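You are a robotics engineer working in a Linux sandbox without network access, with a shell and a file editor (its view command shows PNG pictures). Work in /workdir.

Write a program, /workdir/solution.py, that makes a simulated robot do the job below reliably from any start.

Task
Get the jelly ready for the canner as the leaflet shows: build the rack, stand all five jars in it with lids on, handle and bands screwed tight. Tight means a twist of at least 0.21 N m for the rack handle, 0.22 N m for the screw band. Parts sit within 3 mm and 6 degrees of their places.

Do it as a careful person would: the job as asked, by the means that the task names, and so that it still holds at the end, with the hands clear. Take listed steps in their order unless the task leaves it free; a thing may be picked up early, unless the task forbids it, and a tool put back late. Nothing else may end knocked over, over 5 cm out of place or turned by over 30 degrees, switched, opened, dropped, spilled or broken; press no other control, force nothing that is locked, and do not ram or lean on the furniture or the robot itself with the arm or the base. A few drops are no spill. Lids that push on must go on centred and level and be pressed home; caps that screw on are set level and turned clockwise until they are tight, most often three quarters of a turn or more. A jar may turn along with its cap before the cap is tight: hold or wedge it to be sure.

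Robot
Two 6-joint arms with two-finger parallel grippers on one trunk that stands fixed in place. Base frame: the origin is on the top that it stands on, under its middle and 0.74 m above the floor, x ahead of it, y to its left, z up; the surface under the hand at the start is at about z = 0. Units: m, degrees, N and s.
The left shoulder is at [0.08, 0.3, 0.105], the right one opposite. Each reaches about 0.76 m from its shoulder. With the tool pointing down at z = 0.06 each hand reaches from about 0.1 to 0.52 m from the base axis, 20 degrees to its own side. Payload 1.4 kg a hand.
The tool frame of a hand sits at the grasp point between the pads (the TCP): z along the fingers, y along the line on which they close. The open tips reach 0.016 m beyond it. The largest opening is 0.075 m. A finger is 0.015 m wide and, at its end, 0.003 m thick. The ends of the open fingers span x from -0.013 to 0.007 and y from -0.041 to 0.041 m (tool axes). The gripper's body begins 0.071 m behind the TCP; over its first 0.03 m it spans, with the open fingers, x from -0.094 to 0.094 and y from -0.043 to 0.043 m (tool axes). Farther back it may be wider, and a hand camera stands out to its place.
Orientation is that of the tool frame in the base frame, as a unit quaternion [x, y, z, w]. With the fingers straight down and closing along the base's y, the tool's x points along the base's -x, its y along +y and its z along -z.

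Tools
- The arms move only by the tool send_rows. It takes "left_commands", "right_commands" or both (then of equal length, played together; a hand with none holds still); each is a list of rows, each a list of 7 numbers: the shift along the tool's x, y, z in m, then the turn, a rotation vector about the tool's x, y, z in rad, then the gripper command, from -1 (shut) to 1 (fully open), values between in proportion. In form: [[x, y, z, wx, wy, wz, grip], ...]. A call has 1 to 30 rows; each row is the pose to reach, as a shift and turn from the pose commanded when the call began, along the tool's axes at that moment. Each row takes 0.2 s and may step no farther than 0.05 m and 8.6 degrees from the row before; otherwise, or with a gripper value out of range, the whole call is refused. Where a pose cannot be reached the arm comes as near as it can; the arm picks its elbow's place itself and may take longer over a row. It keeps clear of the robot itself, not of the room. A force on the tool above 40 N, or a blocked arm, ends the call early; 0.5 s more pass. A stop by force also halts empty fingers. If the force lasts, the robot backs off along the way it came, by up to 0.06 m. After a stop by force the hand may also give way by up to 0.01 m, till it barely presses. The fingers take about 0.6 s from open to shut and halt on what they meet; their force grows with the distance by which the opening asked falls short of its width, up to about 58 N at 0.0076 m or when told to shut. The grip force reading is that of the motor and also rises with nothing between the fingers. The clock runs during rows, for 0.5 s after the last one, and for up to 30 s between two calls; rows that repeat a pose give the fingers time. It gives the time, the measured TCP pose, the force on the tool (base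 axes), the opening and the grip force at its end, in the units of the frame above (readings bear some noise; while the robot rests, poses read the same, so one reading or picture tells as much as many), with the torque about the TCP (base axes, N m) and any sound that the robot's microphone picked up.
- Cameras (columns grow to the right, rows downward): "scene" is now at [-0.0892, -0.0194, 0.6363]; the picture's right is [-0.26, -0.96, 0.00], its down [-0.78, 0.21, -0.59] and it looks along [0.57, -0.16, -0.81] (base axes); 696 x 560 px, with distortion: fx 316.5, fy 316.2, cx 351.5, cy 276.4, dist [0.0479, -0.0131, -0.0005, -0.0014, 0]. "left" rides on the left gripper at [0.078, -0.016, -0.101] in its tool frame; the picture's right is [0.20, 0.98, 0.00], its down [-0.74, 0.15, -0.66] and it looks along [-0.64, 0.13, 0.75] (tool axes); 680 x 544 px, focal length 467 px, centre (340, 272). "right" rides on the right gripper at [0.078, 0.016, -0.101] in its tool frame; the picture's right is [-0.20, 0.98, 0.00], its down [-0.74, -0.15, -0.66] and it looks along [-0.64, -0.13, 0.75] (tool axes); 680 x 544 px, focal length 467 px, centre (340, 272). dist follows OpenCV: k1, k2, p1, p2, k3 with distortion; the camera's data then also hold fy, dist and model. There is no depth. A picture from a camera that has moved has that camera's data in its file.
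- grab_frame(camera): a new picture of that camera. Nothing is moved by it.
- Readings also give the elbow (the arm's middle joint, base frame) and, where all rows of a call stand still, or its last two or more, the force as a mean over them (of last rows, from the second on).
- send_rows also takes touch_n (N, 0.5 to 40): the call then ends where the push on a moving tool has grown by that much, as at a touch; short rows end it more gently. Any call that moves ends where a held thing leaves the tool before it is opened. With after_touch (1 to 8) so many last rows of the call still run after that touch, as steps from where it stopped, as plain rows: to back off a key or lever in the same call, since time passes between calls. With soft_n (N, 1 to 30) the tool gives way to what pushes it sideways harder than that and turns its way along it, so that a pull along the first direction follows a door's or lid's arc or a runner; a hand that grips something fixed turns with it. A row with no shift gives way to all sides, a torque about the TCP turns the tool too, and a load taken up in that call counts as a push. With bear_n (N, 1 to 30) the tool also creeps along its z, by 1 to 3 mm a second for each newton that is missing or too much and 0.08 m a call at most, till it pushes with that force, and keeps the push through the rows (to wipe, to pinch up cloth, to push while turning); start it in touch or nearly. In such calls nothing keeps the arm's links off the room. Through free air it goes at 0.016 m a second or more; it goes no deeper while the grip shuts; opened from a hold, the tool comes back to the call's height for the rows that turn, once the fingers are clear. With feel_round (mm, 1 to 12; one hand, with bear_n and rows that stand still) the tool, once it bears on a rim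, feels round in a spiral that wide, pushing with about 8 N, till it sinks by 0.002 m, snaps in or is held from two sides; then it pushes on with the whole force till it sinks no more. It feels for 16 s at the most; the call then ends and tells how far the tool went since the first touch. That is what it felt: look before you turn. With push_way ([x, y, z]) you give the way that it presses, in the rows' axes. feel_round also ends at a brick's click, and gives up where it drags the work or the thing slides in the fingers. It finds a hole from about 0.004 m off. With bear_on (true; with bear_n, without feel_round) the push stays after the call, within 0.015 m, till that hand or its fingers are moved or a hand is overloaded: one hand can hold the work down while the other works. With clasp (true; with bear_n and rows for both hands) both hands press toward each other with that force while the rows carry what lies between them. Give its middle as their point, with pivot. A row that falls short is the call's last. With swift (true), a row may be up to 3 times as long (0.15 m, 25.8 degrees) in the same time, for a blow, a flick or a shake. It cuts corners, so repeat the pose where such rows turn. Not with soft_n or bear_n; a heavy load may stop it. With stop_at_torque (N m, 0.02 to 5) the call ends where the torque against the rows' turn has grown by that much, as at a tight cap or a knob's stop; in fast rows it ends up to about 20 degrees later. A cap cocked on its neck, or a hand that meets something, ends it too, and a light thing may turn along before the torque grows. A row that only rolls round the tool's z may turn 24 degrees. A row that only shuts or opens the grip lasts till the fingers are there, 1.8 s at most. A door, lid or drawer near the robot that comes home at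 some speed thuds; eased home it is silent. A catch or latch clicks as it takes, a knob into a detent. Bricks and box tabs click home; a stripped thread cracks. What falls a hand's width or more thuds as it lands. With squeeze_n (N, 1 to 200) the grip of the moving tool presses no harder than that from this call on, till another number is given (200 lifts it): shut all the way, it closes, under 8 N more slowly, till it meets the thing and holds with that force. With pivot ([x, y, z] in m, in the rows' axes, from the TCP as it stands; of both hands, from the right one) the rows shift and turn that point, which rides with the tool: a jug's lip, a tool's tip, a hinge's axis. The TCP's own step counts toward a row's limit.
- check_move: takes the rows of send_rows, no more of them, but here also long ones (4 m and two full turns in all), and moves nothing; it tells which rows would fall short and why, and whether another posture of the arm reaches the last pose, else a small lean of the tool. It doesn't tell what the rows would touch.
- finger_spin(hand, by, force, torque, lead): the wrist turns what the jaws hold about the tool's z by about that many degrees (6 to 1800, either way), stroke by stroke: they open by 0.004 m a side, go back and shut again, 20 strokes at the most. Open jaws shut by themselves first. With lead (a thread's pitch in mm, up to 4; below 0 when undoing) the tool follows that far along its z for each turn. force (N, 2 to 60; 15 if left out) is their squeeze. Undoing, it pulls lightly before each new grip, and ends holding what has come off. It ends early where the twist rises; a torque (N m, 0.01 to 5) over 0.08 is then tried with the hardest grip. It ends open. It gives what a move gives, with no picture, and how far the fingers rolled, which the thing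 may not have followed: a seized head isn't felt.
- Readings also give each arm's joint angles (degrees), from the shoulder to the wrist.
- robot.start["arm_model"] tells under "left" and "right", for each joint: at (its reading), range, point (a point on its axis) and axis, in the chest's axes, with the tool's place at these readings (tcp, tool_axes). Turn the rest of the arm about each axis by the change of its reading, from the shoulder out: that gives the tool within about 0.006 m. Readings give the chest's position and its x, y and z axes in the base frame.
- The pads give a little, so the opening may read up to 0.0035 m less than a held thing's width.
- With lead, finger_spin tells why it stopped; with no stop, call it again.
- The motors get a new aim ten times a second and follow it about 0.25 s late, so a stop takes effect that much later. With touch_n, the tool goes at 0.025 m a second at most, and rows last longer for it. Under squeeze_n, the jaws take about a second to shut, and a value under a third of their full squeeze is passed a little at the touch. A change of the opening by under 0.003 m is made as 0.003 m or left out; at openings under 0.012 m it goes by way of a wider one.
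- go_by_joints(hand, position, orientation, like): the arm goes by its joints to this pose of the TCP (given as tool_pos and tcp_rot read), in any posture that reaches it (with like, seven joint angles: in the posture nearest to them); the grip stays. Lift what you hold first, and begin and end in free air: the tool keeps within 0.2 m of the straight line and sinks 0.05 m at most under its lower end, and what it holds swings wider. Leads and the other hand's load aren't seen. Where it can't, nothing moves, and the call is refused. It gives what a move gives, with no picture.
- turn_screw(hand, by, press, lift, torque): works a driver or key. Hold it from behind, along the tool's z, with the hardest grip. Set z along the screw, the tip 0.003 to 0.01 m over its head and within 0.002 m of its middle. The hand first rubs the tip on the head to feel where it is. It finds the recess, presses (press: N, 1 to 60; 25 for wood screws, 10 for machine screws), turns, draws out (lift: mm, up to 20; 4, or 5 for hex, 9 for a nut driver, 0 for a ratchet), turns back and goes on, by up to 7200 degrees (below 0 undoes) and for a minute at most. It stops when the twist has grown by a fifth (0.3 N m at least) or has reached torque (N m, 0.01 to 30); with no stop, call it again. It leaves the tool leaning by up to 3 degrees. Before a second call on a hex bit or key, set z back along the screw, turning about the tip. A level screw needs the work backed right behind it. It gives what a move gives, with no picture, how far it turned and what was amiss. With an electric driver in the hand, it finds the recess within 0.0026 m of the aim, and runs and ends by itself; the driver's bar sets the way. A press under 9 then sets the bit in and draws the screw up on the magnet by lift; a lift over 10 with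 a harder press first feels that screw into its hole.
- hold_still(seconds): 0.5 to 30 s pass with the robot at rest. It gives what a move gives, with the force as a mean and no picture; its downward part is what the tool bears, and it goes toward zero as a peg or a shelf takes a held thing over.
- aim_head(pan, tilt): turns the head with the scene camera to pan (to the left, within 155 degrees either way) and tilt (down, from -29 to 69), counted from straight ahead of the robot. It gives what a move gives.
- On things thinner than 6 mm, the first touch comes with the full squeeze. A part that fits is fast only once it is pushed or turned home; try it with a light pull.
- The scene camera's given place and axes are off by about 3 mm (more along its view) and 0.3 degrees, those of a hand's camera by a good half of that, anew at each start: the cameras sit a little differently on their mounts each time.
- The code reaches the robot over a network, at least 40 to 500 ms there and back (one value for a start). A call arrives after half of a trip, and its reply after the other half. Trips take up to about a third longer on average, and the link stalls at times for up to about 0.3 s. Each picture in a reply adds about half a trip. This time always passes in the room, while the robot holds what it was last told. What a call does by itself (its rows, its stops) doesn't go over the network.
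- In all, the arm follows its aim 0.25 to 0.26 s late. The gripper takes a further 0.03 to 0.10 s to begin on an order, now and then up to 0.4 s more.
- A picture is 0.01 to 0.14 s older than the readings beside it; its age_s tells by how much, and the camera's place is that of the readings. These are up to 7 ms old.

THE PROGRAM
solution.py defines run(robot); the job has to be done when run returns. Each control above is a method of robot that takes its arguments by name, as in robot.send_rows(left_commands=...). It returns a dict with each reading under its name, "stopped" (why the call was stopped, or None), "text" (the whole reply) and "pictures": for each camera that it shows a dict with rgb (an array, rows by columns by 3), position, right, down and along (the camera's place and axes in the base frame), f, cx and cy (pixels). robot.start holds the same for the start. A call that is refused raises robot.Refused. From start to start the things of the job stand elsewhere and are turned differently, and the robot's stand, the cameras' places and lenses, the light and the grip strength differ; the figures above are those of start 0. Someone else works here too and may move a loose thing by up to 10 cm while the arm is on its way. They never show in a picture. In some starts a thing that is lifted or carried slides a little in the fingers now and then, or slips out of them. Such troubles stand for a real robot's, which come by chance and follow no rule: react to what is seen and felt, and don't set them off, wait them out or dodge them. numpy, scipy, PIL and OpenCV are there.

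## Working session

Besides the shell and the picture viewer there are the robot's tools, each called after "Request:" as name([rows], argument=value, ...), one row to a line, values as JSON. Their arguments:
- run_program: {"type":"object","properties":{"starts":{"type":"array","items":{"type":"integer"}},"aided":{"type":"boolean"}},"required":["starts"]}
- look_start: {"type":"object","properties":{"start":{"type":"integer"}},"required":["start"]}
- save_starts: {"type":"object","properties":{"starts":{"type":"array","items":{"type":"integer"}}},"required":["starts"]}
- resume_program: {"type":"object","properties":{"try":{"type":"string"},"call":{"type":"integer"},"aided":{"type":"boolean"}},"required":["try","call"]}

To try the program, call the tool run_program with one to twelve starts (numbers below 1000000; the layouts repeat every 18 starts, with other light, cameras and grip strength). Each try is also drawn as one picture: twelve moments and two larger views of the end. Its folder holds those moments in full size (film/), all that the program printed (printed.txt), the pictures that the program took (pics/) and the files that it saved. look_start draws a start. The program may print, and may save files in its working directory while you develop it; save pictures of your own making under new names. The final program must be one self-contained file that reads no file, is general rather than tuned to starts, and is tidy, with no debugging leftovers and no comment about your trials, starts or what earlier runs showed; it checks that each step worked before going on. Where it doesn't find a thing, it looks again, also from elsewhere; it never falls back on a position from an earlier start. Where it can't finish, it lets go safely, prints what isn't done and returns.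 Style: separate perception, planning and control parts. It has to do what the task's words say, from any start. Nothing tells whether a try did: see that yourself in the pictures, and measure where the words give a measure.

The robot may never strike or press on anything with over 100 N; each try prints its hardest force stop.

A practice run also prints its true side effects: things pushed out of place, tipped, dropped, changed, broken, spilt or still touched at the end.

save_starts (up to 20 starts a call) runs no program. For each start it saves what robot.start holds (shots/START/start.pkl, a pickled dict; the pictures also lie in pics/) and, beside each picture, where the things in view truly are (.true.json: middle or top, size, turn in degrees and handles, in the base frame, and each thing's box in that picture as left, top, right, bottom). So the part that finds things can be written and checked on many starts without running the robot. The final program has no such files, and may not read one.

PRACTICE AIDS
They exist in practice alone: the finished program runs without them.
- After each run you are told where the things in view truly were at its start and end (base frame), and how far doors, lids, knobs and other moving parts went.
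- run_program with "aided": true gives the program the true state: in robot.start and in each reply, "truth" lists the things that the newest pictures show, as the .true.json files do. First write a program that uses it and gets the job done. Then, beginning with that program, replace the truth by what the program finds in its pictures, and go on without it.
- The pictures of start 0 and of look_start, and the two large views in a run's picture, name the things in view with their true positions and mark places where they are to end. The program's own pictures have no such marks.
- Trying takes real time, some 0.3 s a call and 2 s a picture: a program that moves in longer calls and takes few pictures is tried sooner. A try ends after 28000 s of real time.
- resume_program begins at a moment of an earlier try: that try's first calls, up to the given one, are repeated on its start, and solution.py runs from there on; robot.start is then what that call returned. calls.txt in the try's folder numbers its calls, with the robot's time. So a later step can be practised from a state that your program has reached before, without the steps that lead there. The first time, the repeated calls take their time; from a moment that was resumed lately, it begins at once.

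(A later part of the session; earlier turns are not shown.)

```bash
cd /workdir; wc -l dev/src/*; cat dev/src/50_job*
```

```text
    16 dev/src/00_head.py
   159 dev/src/10_kin.py
   185 dev/src/20_view.py
   214 dev/src/21_fit.py
    38 dev/src/22_hand.py
   147 dev/src/23_parts.py
   105 dev/src/24_survey.py
   221 dev/src/25_world.py
   214 dev/src/26_close.py
   192 dev/src/30_room.py
   277 dev/src/31_plan.py
   251 dev/src/40_arm.py
   332 dev/src/41_hand.py
   363 dev/src/50_job.py
  2714 total
# ---------------------------------------------------------------------------
# The job
# ---------------------------------------------------------------------------

ATTEMPTS, MOST_SETBACKS = 6, 40    # for one step in a row, and in all
FREE_RUN, MOST_RUN = np.radians([1100, 2400])    # turning of the handle: till it may get tight, and at most
MOST_WRINGS = 12    # strokes on a band while the other hand holds the jar
RUN_DOWN = np.radians(450)    # what a band takes from the top of its thread to the lid


class Job:
    def __init__(self, robot):
        self.link, self.world = Link(robot), World()
        self.hands = {side: Hand(self.link, side, self.world) for side in SIDES}
        self.head_home = self.head = tuple(robot.start['head pan, tilt'])
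        self.setbacks = 0
        self.shunned = Counter()    # extra costs of the grasps that have failed

    @property
    def planner(self):
        return Planner(self.world, {side: hand.model for side, hand in self.hands.items()}, self.shunned)

    def use(self, side):
        """One hand, with the other out of its way."""
        self.hands[opposite(side)].park()
        return self.hands[side]

    # Looking about

    def head_view(self, pan=0, tilt=0):
        aim = self.head_home[0] + pan, min(self.head_home[1] + tilt, 68)
        if aim != self.head:
            self.head = aim
            self.link.call('aim_head', pan=aim[0], tilt=aim[1])
        view = View(self.link.picture('scene'))
        hide_robot(view, self.hands.values())
        return view

    def head_views(self):
        yield from (self.head_view(*aim) for aim in ((0, 0), (30, 8), (-30, 8), (0, -15)))

    def hand_views(self, side, tools, room):
        for tool in tools:
            if self.hands[side].mover.crowding(tool, room)[0] < 2:
                self.use(side).go(tool, room)
                yield self.hands[side].look()

    def rack_views(self):
        """Views of the rack by the nearer hand."""
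        middle = self.world.rack[:3, 3]
        side = min(SIDES, key=lambda side: distance(BASES[side], middle))
        yield from self.hand_views(side, plate_lookouts(self.hands[side].model, middle), Room(self.world.columns()))

    def all_views(self):
        """Views of the table, the likeliest to show something new first."""
        heads = self.head_views()
        for chosen, count in ((slice(1), 1), (slice(1, None), 3)):
            for hand in self.hands.values():
                hand.park()
            yield from itertools.islice(heads, count)
            for side, hand in self.hands.items():
                yield from self.hand_views(side, list(lookouts(hand.model))[chosen], Room(self.world.columns()))
        yield from self.rack_views()

    def search(self, kinds):
        """Looks about till no part of these kinds is missing."""
        views = self.all_views()
        while any(map(self.world.missing, kinds)):
            if (view := next(views, None)) is None:
                self.world.ghosts.clear()
                break
            self.world.update(view)
            note('survey', world=self.world)  #dev

    def find_rack(self):
        """Looks afresh where the rack stands and how it is turned. Returns the view that showed it."""
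        for hand in self.hands.values():
            hand.park()
        self.world.follow_plate(self.head_view())
        for view in self.rack_views():
            if locate_rack(view, self.world, wide=True) is not None:
                return view
        raise Setback("the rack doesn't show")

    # Getting ready

    def clear_view(self):
        """Lifts the hands and swings the arms aside."""
        for swing in (0, 1):
            for hand in self.hands.values():
                q = solve_joints(hand.side, parked(hand.side)) * (swing, 1, 1, 1, 1, 1)
                hand.drive(hand.q, q, 5 + 9 * swing)

    def find_table(self):
        for view in self.head_views():
            if self.world.find_furniture(view):
                self.world.update(view)
                note('survey', world=self.world)  #dev
                return
        raise Setback("the rack plate, the mats or the leaflet don't show")

    def calibrate(self):
        """Finds out, by looking at the plate in several postures, where the hands and their cameras truly are."""
        middle, sightings, guesses = self.world.rack[:3, 3], [], {}
        room = Room([(outline, radius + 0.015, height + 0.025) for outline, radius, height in self.world.columns()])
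        for side, hand in self.hands.items():
            views, count = [], len(sightings)
            for view in self.hand_views(side, plate_lookouts(hand.model, middle), room):
                views.append(view)
                if sighting := sight_plate(view, middle):
                    read = solve_joints(side, view.told @ inverse(camera_mount(side)))
                    sightings.append(dict(side=side, read=read, ways=hand.ways.copy(), plate=sighting[0]))
            hand.go(parked(side), room)
            if len(sightings) < count + 4 or (mount := find_mount(side, views)) is None:
                self.find_table()
                raise Setback(f"the {side} hand's camera doesn't show the plate and the fingers well enough")
            guesses[side] = ArmModel(side, mount, hand.model.home)
        models, plate, errors = calibrate(sightings, guesses, middle)
        note('calibrated', errors=errors * 1e3, moved=(plate[:2, 3] - middle[:2]) * 1e3, truth=('plate', plate))  #dev
        if errors.max() > 0.004:
            self.find_table()
            raise Setback('the sightings of the plate disagree')
        for side, hand in self.hands.items():
            hand.model = models[side]
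        self.world.rack = plate @ RACK_ON_PLATE

    # The steps of the leaflet

    def install(self, kind):
        """Gets one more part of a kind into the rack, by way of resting spots if need be."""
        world = self.world
        for _ in range(5):
            world.update(self.head_view())
            self.search([kind])
            if (hop := self.planner.next_hop(kind, world.open_places(kind))) is None:
                world.doubt(kind)
                raise Setback(f'no {kind.name} is within reach')
            note('HOP', kind.name, hop=hop)  #dev
            hand, hop.part.frame, place = self.use(hop.side), hop.frame, hop.spot.place
            with self.trying(kind, hop.side, hop.lean):
                hand.take(hop.part, hop.grip, hop.tool)
                hand.lift()
                if place is None:
                    hand.set_down(hop.spot)
                else:
                    hand.put_in(place, self.planner.seat_room(kind, place))
                    return self.check_seat(hand.look(), kind, place)
        raise Setback(f'the {kind.name} gets no nearer to its place')

    @contextmanager
    def trying(self, *grasp_key):
        """Makes a grasp less likely to be chosen again if what is done with it fails."""
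        try:
            yield
        except Setback:
            self.shunned[grasp_key] += 0.6
            raise

    def check_seat(self, view, kind, place):
        """Makes sure that a part sits well in the rack. One that doesn't counts as loose again."""
        world = self.world
        off = measure_seated(view, world, kind, place)
        if off is None and kind not in (SPACER, JAR, SEALED_JAR):
            offs = (measure_seated(view, world, kind, place) for view in self.rack_views())
            off = next((off for off in offs if off is not None), None)
        note('SEATED', kind.name, place=place, off=off, truth=(kind, world.rack @ world.seat(kind, place)), truth2=(JAR if kind in (LID, BAND) else 'plate', world.rack @ world.seat(kind, place)))  #dev
        if not sits_well(kind, off) and not (kind is HANDLE and off is not None):
            world.unseat(kind, place)
            raise Setback(f"the {kind.name} doesn't sit well")

    def reach_for(self, kind, place):
        """Brings a hand to a part in the rack that is to be turned.

        Returns the hand, the part, the tool's pose in its frame and the angle of a stroke."""
        part = Part(kind, self.world.rack @ self.world.placed[kind, place])
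        if (turning := self.planner.turning(kind, place, part.frame)) is None:
            raise Setback(f'no room to turn the {kind.name}')
        side, tool, angle = turning
        note('TURNING', side, deg=np.degrees(angle), q=np.degrees(solve_joints(side, tool)))  #dev
        hand = self.use(side)
        hand.opening = kind.grips[0].width + TURNING_PLAY
        hold = inverse(part.frame) @ tool
        for back in (0.025, 0.01):
            hand.go(backed(part.frame @ hold, back))
            if not hand.sight(part, place):
                hand.retreat()
                self.check_seat(hand.look(), kind, place)
                raise Setback(f"the {kind.name} doesn't show in its place")
        return hand, part, hold, angle

    def tighten_handle(self, place):
        """Screws the handle down, feeling for the twist, and bearing on the plate so that it doesn't turn along."""
        hand, part, hold, angle = self.reach_for(HANDLE, place)
        for _ in range(int(MOST_RUN / angle)):
            self.world.handle_turn += angle
            near_end = self.world.handle_turn > FREE_RUN
            halts = np.linspace(0, angle, int(angle / 0.18) + 2 if near_end else 3)[1:]
            if hand.stroke(part, hold, halts, 14 if near_end else 6):
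                note('HANDLE TIGHT', total=np.degrees(self.world.handle_turn))  #dev
                self.world.tight.add((HANDLE, place))
                hand.retreat(0.025)
                off = measure_seated(self.find_rack(), self.world, DIVIDER, place)
                note('SEATED clamped', off=off, truth=(DIVIDER, self.world.rack), truth2=('plate', self.world.rack))  #dev
                return
            hand.sight(part, place)
        raise Setback("the handle doesn't get tight")

    def run_down(self, place):
        """Screws a band down as far as it goes before the jar turns along, and tries whether it has caught."""
        hand, part, hold, angle = self.reach_for(BAND, place)
        count = int(np.ceil(RUN_DOWN / angle))
        for _ in range(count):
            hand.stroke(part, hold, [RUN_DOWN / count], 8)
            hand.sight(part, place)
        hand.seize(part, BAND.grips[0], part.frame @ hold)
        del self.world.placed[BAND, place]
        if not hand.jar_follows(place):
            raise Setback("the band hasn't caught its thread")
        note('RUN DOWN', now=1e3 * part.frame[2, 3], truth=(BAND, part.frame))  #dev
        self.world.seal(place, part.frame)
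        hand.let_go()

    def tighten_band(self, place):
        """Lifts a jar by its band, tightens that while the other hand holds the glass, and stands the jar back."""
        world = self.world
        jar = Part(SEALED_JAR, world.rack @ world.placed[SEALED_JAR, place])
        room = self.planner.seat_room(SEALED_JAR, place)
        for side, lean, tool in self.planner.lifts(place)[:5]:
            if meeting := self.planner.meeting(side, inverse(tool) @ jar.frame, room):
                break
        else:
            raise Setback('the hands find no place to meet')
        note('LIFT', side, lean=lean, q=np.degrees(solve_joints(side, tool)), meet=meeting[0] @ inverse(tool) @ jar.frame)  #dev
        twister, holder = self.use(side), self.hands[opposite(side)]
        with self.trying(SEALED_JAR, side, lean):
            twister.take(jar, SEALED_JAR.grips[0], tool, (0.03,))
            del world.placed[SEALED_JAR, place]
            twister.lift()
            twister.go(meeting[0])
            jar = self.hold_glass(holder, twister, meeting[1])
            hold = inverse(twister.cargo.frame)
            for _ in range(MOST_WRINGS):
                tight = twister.wring(holder)
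                twister.grip_afresh(holder, jar, hold)
                if tight:
                    break
            else:
                raise Setback("the band doesn't get tight")
            world.tight.add((SEALED_JAR, place))
            self.withdraw(holder)
            twister.put_in(place, room)
        self.check_seat(twister.look(), SEALED_JAR, place)

    def hold_glass(self, holder, carrier, hold):
        """Grips the jar that the other hand carries. Returns the jar as it is then."""
        carrier.see_cargo()
        jar = Part(SEALED_JAR, carrier.carried)
        holder.opening = GLASS_GRIP.opening
        holder.go(backed(jar.frame @ hold, APPROACH), self.room_beside(carrier))
        for back in (APPROACH / 2, 0):
            if (seen := locate_carried(holder.look(), carrier, jar.frame)) is not None:
                jar.frame = seen
            if back:
                holder.move(backed(jar.frame @ hold, back))
        holder.close_on(jar, GLASS_GRIP, jar.frame @ hold, GLASS_GRIP.squeeze)
        return Part(SEALED_JAR, carrier.carried)

    def room_beside(self, hand):
        return Room(self.world.columns(), hand.mover.body(hand.tool, hand.q))

    def withdraw(self, hand):
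        """Takes an empty hand away from whatever it is at, and parks it."""
        if travel(hand.tool, parked(hand.side)) > 0.08:
            if hand.opening < hand.width - 0.003:
                hand.press(0)
                hand.open(min(hand.width + 0.02, FULL_OPENING))
            hand.retreat(APPROACH)
            hand.go(parked(hand.side), self.room_beside(self.hands[opposite(hand.side)]))

    # Setbacks

    def recover(self):
        """Sets down what a hand still holds and gets both arms out of the way."""
        for hand in self.hands.values():
            if hand.cargo and hand.opening:
                hand.shut(hand.grip.squeeze)
            if hand.cargo and not hand.holds(hand.grip):
                self.world.drop(Part(hand.cargo.kind, hand.carried))
                hand.cargo, hand.load = None, 0.0
        for hand in sorted(self.hands.values(), key=lambda hand: hand.cargo is not None):
            if hand.cargo:
                with suppress(Setback):
                    hand.lift()
                if (spot := self.planner.nearest_rest(hand.side, hand.cargo, hand.grip)) is None:
                    raise Setback(f'no room to set the {hand.cargo.kind.name} down')
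                hand.set_down(spot)
            self.withdraw(hand)

    def clear_up(self):
        """Recovers, if need be by putting a cargo down where it is. Returns whether the hands are clear."""
        if any(self.attempt(self.recover) for _ in range(3)):
            return True
        for hand in self.hands.values():
            if hand.cargo:
                self.attempt(hand.abandon)
        return self.persist(self.recover)

    def attempt(self, step, *arguments):
        """Tries a step. Returns whether it has worked."""
        try:
            step(*arguments)
        except Setback as setback:
            self.setbacks += 1
            print(f'Setback: {setback}.')
            note('SETBACK', str(setback), trace=True)  #dev
            return False
        return True

    def persist(self, step):
        return any(self.attempt(step) for _ in range(ATTEMPTS))

    def steps_left(self):
        """The steps that can be taken now, in the leaflet's order."""
        screwing = {HANDLE: self.tighten_handle, BAND: self.run_down, SEALED_JAR: self.tighten_band}
        for kind in (SEALED_JAR, *KINDS):
            yield from ((screwing[kind], place) for place in self.world.not_tight(kind))
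            if self.world.open_places(kind):
                yield self.install, kind

    def take_steps(self):
        """Takes step after step, leaving out those that keep failing. Returns whether the robot can go on."""
        failures = Counter()
        while step := next((step for step in self.steps_left() if failures[step] < ATTEMPTS), None):
            if self.attempt(*step):
                del failures[step]
                continue
            failures[step] += 1
            if self.setbacks > MOST_SETBACKS or not self.clear_up():
                return False
            if failures[step] % 2 == 0:
                self.attempt(self.find_rack)
        return True

    def work(self):
        self.clear_view()
        if self.persist(self.find_table) and self.persist(self.calibrate):
            self.attempt(self.search, KINDS)
            if self.take_steps():
                self.take_steps()

    def finish(self):
        """Lets go, clears the hands and says what is left undone."""
        if self.world.rack is not None:
            self.clear_up()
        undone = self.world.undone()
        print('Not done: ' + '; '.join(undone) + '.' if undone else 'The rack is built and all five jars are sealed.')


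def run(robot):
    job = Job(robot)
    watch(job)  #dev
    job.attempt(job.work)
    job.finish()
```

```bash
cd /workdir; cat dev/src/41_hand*
```

```text
# ---------------------------------------------------------------------------
# Control: what a hand can do with a part
# ---------------------------------------------------------------------------

HARDEST_GRIP = 60
HANDLE_TWIST, BAND_TWIST = 0.3, 0.43    # N m as felt, well over what counts as tight

# How a part is offered to its place, try by try: tipped by so many degrees, nearer to the camera and aside in mm.
OFFERS = ((0, 0, 0), (0, 0, 0), (0, 0.8, 0), (0, -0.8, 0), (0, 0, 0.8), (0, 0, -0.8), (0, 1.5, 0), (0, -1.5, 0))
BAND_OFFERS = ((6, 0.7, 0), (0, 0, 0), (10, 1, 0), (6, 1.2, 0), (0, 0.5, 0), (6, 0.3, 0), (0, -0.5, 0), (10, 0.4, 0),
               (6, 0.7, 0.6), (6, 0.7, -0.6), (6, -0.2, 0), (10, 1.6, 0))


class Hand(Arm):
    def __init__(self, link, side, world):
        super().__init__(link, side)
        self.world = world
        self.cargo, self.grip = None, None    # the part that it holds, in tool axes, and how

    @property
    def foot(self):
        return self.cargo.frame[:3, 3]

    @property
    def carried(self):
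        return self.tool @ self.cargo.frame

    @property
    def ahead(self):
        """The level direction that leads away from the camera."""
        return unit(np.cross(self.tool[:3, 1], UP))

    @property
    def mover(self):
        return Mover(self.model, self.grip.width if self.cargo else self.opening, self.cargo)

    def holds(self, grip):
        return abs(self.width + 0.001 - grip.width) < 0.0035

    # Getting about

    def go(self, tool, room=None):
        """Goes to a pose by a free route."""
        corners = self.mover.route(self.tool, tool, room or Room(self.world.columns()))
        if corners is None:
            raise Setback(f'the {self.side} arm finds no free way')
        note('go', legs=[round(100 * span(a, b)) for a, b in zip(corners, corners[1:])], to=tool)  #dev
        for a, b in zip(corners, corners[1:]):
            self.drive(a, b, span(a, b) / (0.032 if self.cargo else 0.042))
            if np.abs(self.q - b).max() > 0.04:
                note('ASTRAY', by=np.degrees(self.q - b))  #dev
                self.reset_aim()
                self.drive(self.q, b, 2)

    def park(self):
        if travel(self.tool, parked(self.side)) > 0.08:
            self.go(parked(self.side))

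    def retreat(self, far=0.035):
        """Draws the fingers back along their length, as far as the arm can."""
        for tool in (backed(self.tool, far * share) for share in (1, 0.7, 0.4)):
            if self.model.joints(tool, 0) is not None:
                return self.move(tool)

    # Taking up and setting down

    def close_on(self, part, grip, tool, squeeze):
        """Goes the last of the way and grips. Returns the part's pose in tool axes."""
        for _ in range(2):
            self.move(tool, 0.01)
            if np.linalg.norm(gap(self.tool, tool)[:3]) < 0.002:
                break
        before = self.tool  #dev
        with suppress(Setback):
            self.shut(squeeze)
        note('shut', width=self.width * 1e3, miss=gap(tool, before), moved=gap(before, self.tool))  #dev
        if not self.holds(grip):
            raise Setback(f'the fingers missed the {part.kind.name}')
        held = inverse(self.tool) @ part.frame
        return shifted(held, -apply(held, grip.height * UP) * (0, 1, 0))

    def seize(self, part, grip, tool):
        """Makes a part its cargo."""
        self.cargo, self.grip = Part(part.kind, self.close_on(part, grip, tool, grip.squeeze)), grip
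        self.load = part.kind.weight

    def take(self, part, grip, tool, backs=(APPROACH, APPROACH / 2)):
        """Comes up to a part, looking at it from these distances, and grips it."""
        self.opening = grip.opening
        self.go(backed(tool, backs[0]))
        for count in range(5):
            before, seen = part.frame, locate(self.look(), self.world, part, 0.008 if count else 0.02)
            if seen is None:
                self.world.lose(part)
                raise Setback(f'the {part.kind.name} is not where it was')
            part.frame, part.sure, tool = seen, True, seen @ inverse(before) @ tool
            if seen[:3, 2] @ before[:3, 2] < 0.85 or part.kind is LID and seen[2, 3] < before[2, 3] - 0.006:
                raise Setback(f'the {part.kind.name} lies otherwise than it seemed to')
            if count >= len(backs) - 1 and distance(*(apply(f, grip.height * UP) for f in (before, seen))) < 0.004:
                break
            room = Room(self.world.columns(part))
            if part in self.world.loose and self.mover.crowding(backed(tool, 0, 0.004), room)[0] > 1:
                better = stance(self.model, part.kind, grip, Spot(seen, empty=False), inverse(seen) @ tool, room)[1]
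                tool = tool if better is None else better
            self.go(backed(tool, backs[min(count + 1, len(backs) - 1)]))
        try:
            self.seize(part, grip, tool)
        except Setback:
            if self.world.in_rack(part.middle):
                self.world.lose(part)
            raise
        self.world.take(part)

    def lift(self):
        """Raises the cargo from where it stood or lay, and clear of the stud or the rings if that was in the rack."""
        if self.world.in_rack(self.carried[:3, 3]):
            self.move(backed(self.tool, 0, max(self.cargo.kind.entry + HOVER - self.carried[2, 3], 0.01)), 0.008)
        else:
            self.move(lifted(self.carried, self.tool), 0.012)

    def rise_to(self, height):
        self.move(self.model.tool(self.landing(self.q, self.foot, height)), 0.006)

    def see_cargo(self):
        """Looks how the cargo sits in the fingers. Returns the view with the cargo masked, or None if that's hidden."""
        view = self.look()
        if not self.holds(self.grip):
            raise Setback(f'the {self.cargo.kind.name} has slipped')
        hide_nearer(view, [part for part in self.world.racked() if part.kind is HANDLE], self.carried[:3, 3])
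        if (held := locate_in_hand(view, self.tool, self.cargo, self.grip)) is None:
            return None
        self.cargo.frame = held
        hide_part(view, Part(self.cargo.kind, self.carried))
        return view

    def over(self, frame, height):
        """The tool's pose from which the shoulder alone would lower the cargo by this height into that pose."""
        q = self.model.joints(frame @ inverse(self.cargo.frame), 0)
        if q is None:
            raise Setback(f'the place for the {self.cargo.kind.name} is out of reach')
        return self.model.tool(self.landing(q, self.foot, frame[2, 3] + height))

    def facing(self, spot, room):
        """The pose that the cargo is to take at a spot: that way round which suits the arm."""
        tool = stance(self.model, self.cargo.kind, self.grip, spot, inverse(self.cargo.frame), room)[1]
        if tool is None:
            raise Setback(f'no room to put the {self.cargo.kind.name} down')
        return tool @ self.cargo.frame

    def let_go(self):
        self.cargo, self.load = None, 0.0
        self.press(0)
        self.open(self.grip.opening)
        self.retreat()

    def set_down(self, spot):
        """Brings the cargo to a resting spot and lowers it till it stands."""
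        kind, frame = self.cargo.kind, self.facing(spot, Room(self.world.columns()))
        self.go(self.over(frame, 0.025))
        self.see_cargo()
        self.move(self.over(frame, HOVER))
        self.lower(self.foot, frame[2, 3] - 0.008)
        note('set down', at=self.carried, truth=(kind, frame))  #dev
        self.world.loose.append(Part(kind, shifted(frame, -spot.above * UP), sure=not spot.above))
        self.let_go()

    def abandon(self):
        """Lowers the cargo onto whatever is below it and lets go."""
        with suppress(Setback):
            self.lower(self.foot, -0.005, touch_n=6)
        self.world.drop(Part(self.cargo.kind, self.carried))
        self.let_go()

    # Putting into the rack

    def aim_at(self, place, spin):
        """Hovers with the cargo till it and its place show in line. Returns its entry pose and the last view."""
        world, kind = self.world, self.cargo.kind
        rise, hover = pose(place=(kind.entry - kind.seat) * UP), HOVER + 0.012 * (kind is BAND)
        entry = world.rack @ world.seat(kind, place) @ rise @ spin
        for count in range(5):
            tool = self.over(entry, hover)
            if travel(self.tool, tool) > 0.03:
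                self.go(tool)
            else:
                self.move(tool)
            if (view := self.see_cargo()) is None or (seat := locate_seat(view, world, kind, place)) is None:
                hover += 0.005
                continue
            entry = levelled(seat @ rise) @ spin
            miss = gap(self.model.tool(self.landing(self.q, self.foot, entry[2, 3])) @ self.cargo.frame, entry)
            note('aim', miss=miss)  #dev
            if count > 2 or np.linalg.norm(miss[:3]) < 0.0025 and np.linalg.norm(miss[3:]) < 0.03:
                return entry, view
        raise Setback(f"the {kind.name} or its place doesn't show")

    def feel_down(self, entry, depth):
        """Lowers the cargo through its entry pose, by that depth at most. Returns how far it has gone in."""
        self.trim(self.foot, entry[:3, 3], self.cargo.kind.slack)
        sunk = entry[2, 3] - self.lower(self.foot, entry[2, 3] - depth)
        note('lowered', sunk=1e3 * sunk, off=1e3 * (self.carried - entry)[:2, 3], truth=(self.cargo.kind, entry))  #dev
        return sunk

    def slide_in(self, entry):
        """Lowers the cargo onto the stud or into its ring. Returns whether it went all the way."""
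        depth = self.cargo.kind.entry - self.cargo.kind.seat
        if self.feel_down(entry, 0.01) < 0.005:
            return False
        self.move(shifted(entry, -depth * UP) @ inverse(self.cargo.frame), 0.006)
        self.press(3)
        note('slid', above=1e3 * (self.carried[2, 3] - entry[2, 3] + depth))  #dev
        if self.carried[2, 3] < entry[2, 3] - depth + 0.0035:
            return True
        self.move(backed(entry @ inverse(self.cargo.frame), 0, 0.005), 0.006)
        return False

    def lay_on(self, entry):
        """Lowers the lid till it, or a fingertip beside it, is on the jar's rim. Returns whether that is so."""
        return self.feel_down(entry, 0.006) > -0.0065

    def start_on(self, entry):
        """Sets the handle on the stud and gives it a first turn. Returns whether it stands on the thread."""
        self.feel_down(entry, 0.009)
        self.turn(entry, -FIRST_TURN, push=-5 * UP)
        self.press(1)
        rack = None if (view := self.see_cargo()) is None else locate_rack(view, self.world)
        stud = entry[:3, 3] if rack is None else apply(rack, STUD_TOP * UP)
        note('turned on', foot=(self.carried[:3, 3] - stud) * 1e3, truth=(HANDLE, entry))  #dev
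        if distance(self.carried[:3, 3], stud) < 0.00135:
            return True
        self.turn(entry, FIRST_TURN + 0.1, push=0 * UP)
        return False

    def tilt_on(self, entry):
        """Lowers the band over its lid, near side first if it is tipped. Returns whether it has sunk onto the thread."""
        tipped_over = np.hypot(*entry[:2, 2]) > 0.05
        if self.feel_down(entry, 0.005) > (-0.0015 if tipped_over else 0.0015):
            level = shifted(levelled(self.carried, entry[2, 3] - 0.0085), 0.0005 * tipped_over * self.ahead)
            self.pass_through([blend(self.tool, level @ inverse(self.cargo.frame), k / 6) for k in range(1, 7)])
        self.press(3)
        self.see_cargo()
        note('tilted on', foot=1e3 * (self.carried - entry)[:3, 3], truth=(BAND, entry))  #dev
        return self.carried[2, 3] < entry[2, 3] - 0.003

    def jar_follows(self, place):
        """Raises the band a little. If its jar comes along, it stands that back and returns True."""
        low = self.carried[2, 3]
        self.rise_to(low + 0.016)
        if (view := self.see_cargo()) is None or not hangs_on(view, self.world, self.carried, place):
            return False
        self.lower(self.foot, low - 0.003)
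        return True

    def offer(self, place, spin):
        """One try at getting the cargo into its place. Returns whether it is in; if not, it hovers over it again."""
        kind = self.cargo.kind
        entry, view = self.aim_at(place, spin)
        if (beneath := {HANDLE: DIVIDER, BAND: LID}.get(kind)) and shows_amiss(view, self.world, beneath, place):
            self.rise_to(self.carried[2, 3] + 0.008)
            if (view := self.see_cargo()) is not None and shows_amiss(view, self.world, beneath, place):
                self.world.unseat(beneath, place)
                raise Setback(f"the {beneath.name} doesn't sit well")
        if {HANDLE: self.start_on, LID: self.lay_on, BAND: self.tilt_on}.get(kind, self.slide_in)(entry):
            return True
        if kind is BAND:
            return self.jar_follows(place)
        self.rise_to(self.carried[2, 3] + 0.012)
        return False

    def put_in(self, place, room):
        """Brings the cargo to its place in the rack and lets go once it sits there."""
        world, kind = self.world, self.cargo.kind
        seat = world.rack @ world.seat(kind, place)
        frame = self.facing(Spot(seat, place), room)
        across = unit((frame @ inverse(self.cargo.frame))[:3, 1] * (1, 1, 0))
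        for tilt, nearer, aside in BAND_OFFERS if kind is BAND else OFFERS:
            shift = (aside * across - nearer * np.cross(across, UP)) / 1000
            offered = pose(rot(-np.radians(tilt) * across) @ frame[:3, :3], frame[:3, 3] + shift)
            if self.offer(place, inverse(seat) @ offered):
                world.put(kind, place)
                return self.let_go()
        raise Setback(f"the {kind.name} doesn't go into its place")

    # Screwing

    def sight(self, part, place):
        """Looks where a part in the rack stands now. Returns whether it shows."""
        if (seen := locate_racked(self.look(), self.world, part.kind.shape, part.frame, place)) is not None:
            part.frame = pose(part.frame[:3, :3], seen[:3, 3])
        return seen is not None

    def stroke(self, part, hold, halts, push):
        """Grips a part in the rack and turns it clockwise, halting at these angles to feel the twist.

        Lets go and returns True as soon as that has been high twice; else it turns back for the next stroke."""
        grip, made, high = part.kind.grips[0], 0, 0
        self.close_on(part, grip, part.frame @ hold, HARDEST_GRIP)
        start = self.tool
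        for angle in halts:
            self.turn(part.frame, made - angle, turned(start, part.frame, -made), -push * UP)
            made, high = angle, (high + 1) * (self.twist_about(part.frame) > HANDLE_TWIST)
            note('stroke', deg=np.degrees(made), z=part.frame[2, 3] * 1e3, twist=self.twist_about(part.frame), force=self.force, truth=(part.kind, part.frame), truth2=('plate', part.frame))  #dev
            if high == 2:
                break
        self.press(0)
        self.open(grip.width + TURNING_PLAY)
        if high < 2:
            self.turn(part.frame, made, backed(turned(part.frame @ hold, part.frame, -made), 0.008))
        return high == 2

    def wring(self, holder):
        """Turns the band of a jar whose glass the other hand holds, by one stroke. Returns whether both feel it tight."""
        start, jar = self.tool, self.carried
        idle = np.array([hand.twist_about(jar) for hand in (self, holder)])
        with suppress(Setback):
            for angle in np.linspace(0, TWIST, 9)[1:]:
                self.pass_through([turned(start, jar, -angle)], 0 * UP)
                felt = np.abs([hand.twist_about(jar) for hand in (self, holder)] - idle)
                note('wring', deg=np.degrees(angle), felt=felt, idle=idle, force=np.r_[self.force, holder.force], w=1e3 * np.array([self.width, holder.width]), truth=(BAND, jar), truth2=(JAR, jar))  #dev
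                if felt.mean() > BAND_TWIST and felt.min() > BAND_TWIST / 2 or felt[0] > 2 * BAND_TWIST:
                    return True
        return False

    def grip_afresh(self, holder, jar, hold):
        """Lets the other hand bear the jar, turns back, and takes its band again with this pose in its frame."""
        self.press(0)
        self.load = 0.0
        self.open(self.grip.width + TURNING_PLAY)
        self.move(backed(jar.frame @ hold, 0.006))
        if (seen := locate_carried(self.look(), holder, jar.frame)) is not None:
            jar.frame = seen
        self.seize(jar, self.grip, jar.frame @ hold)
```

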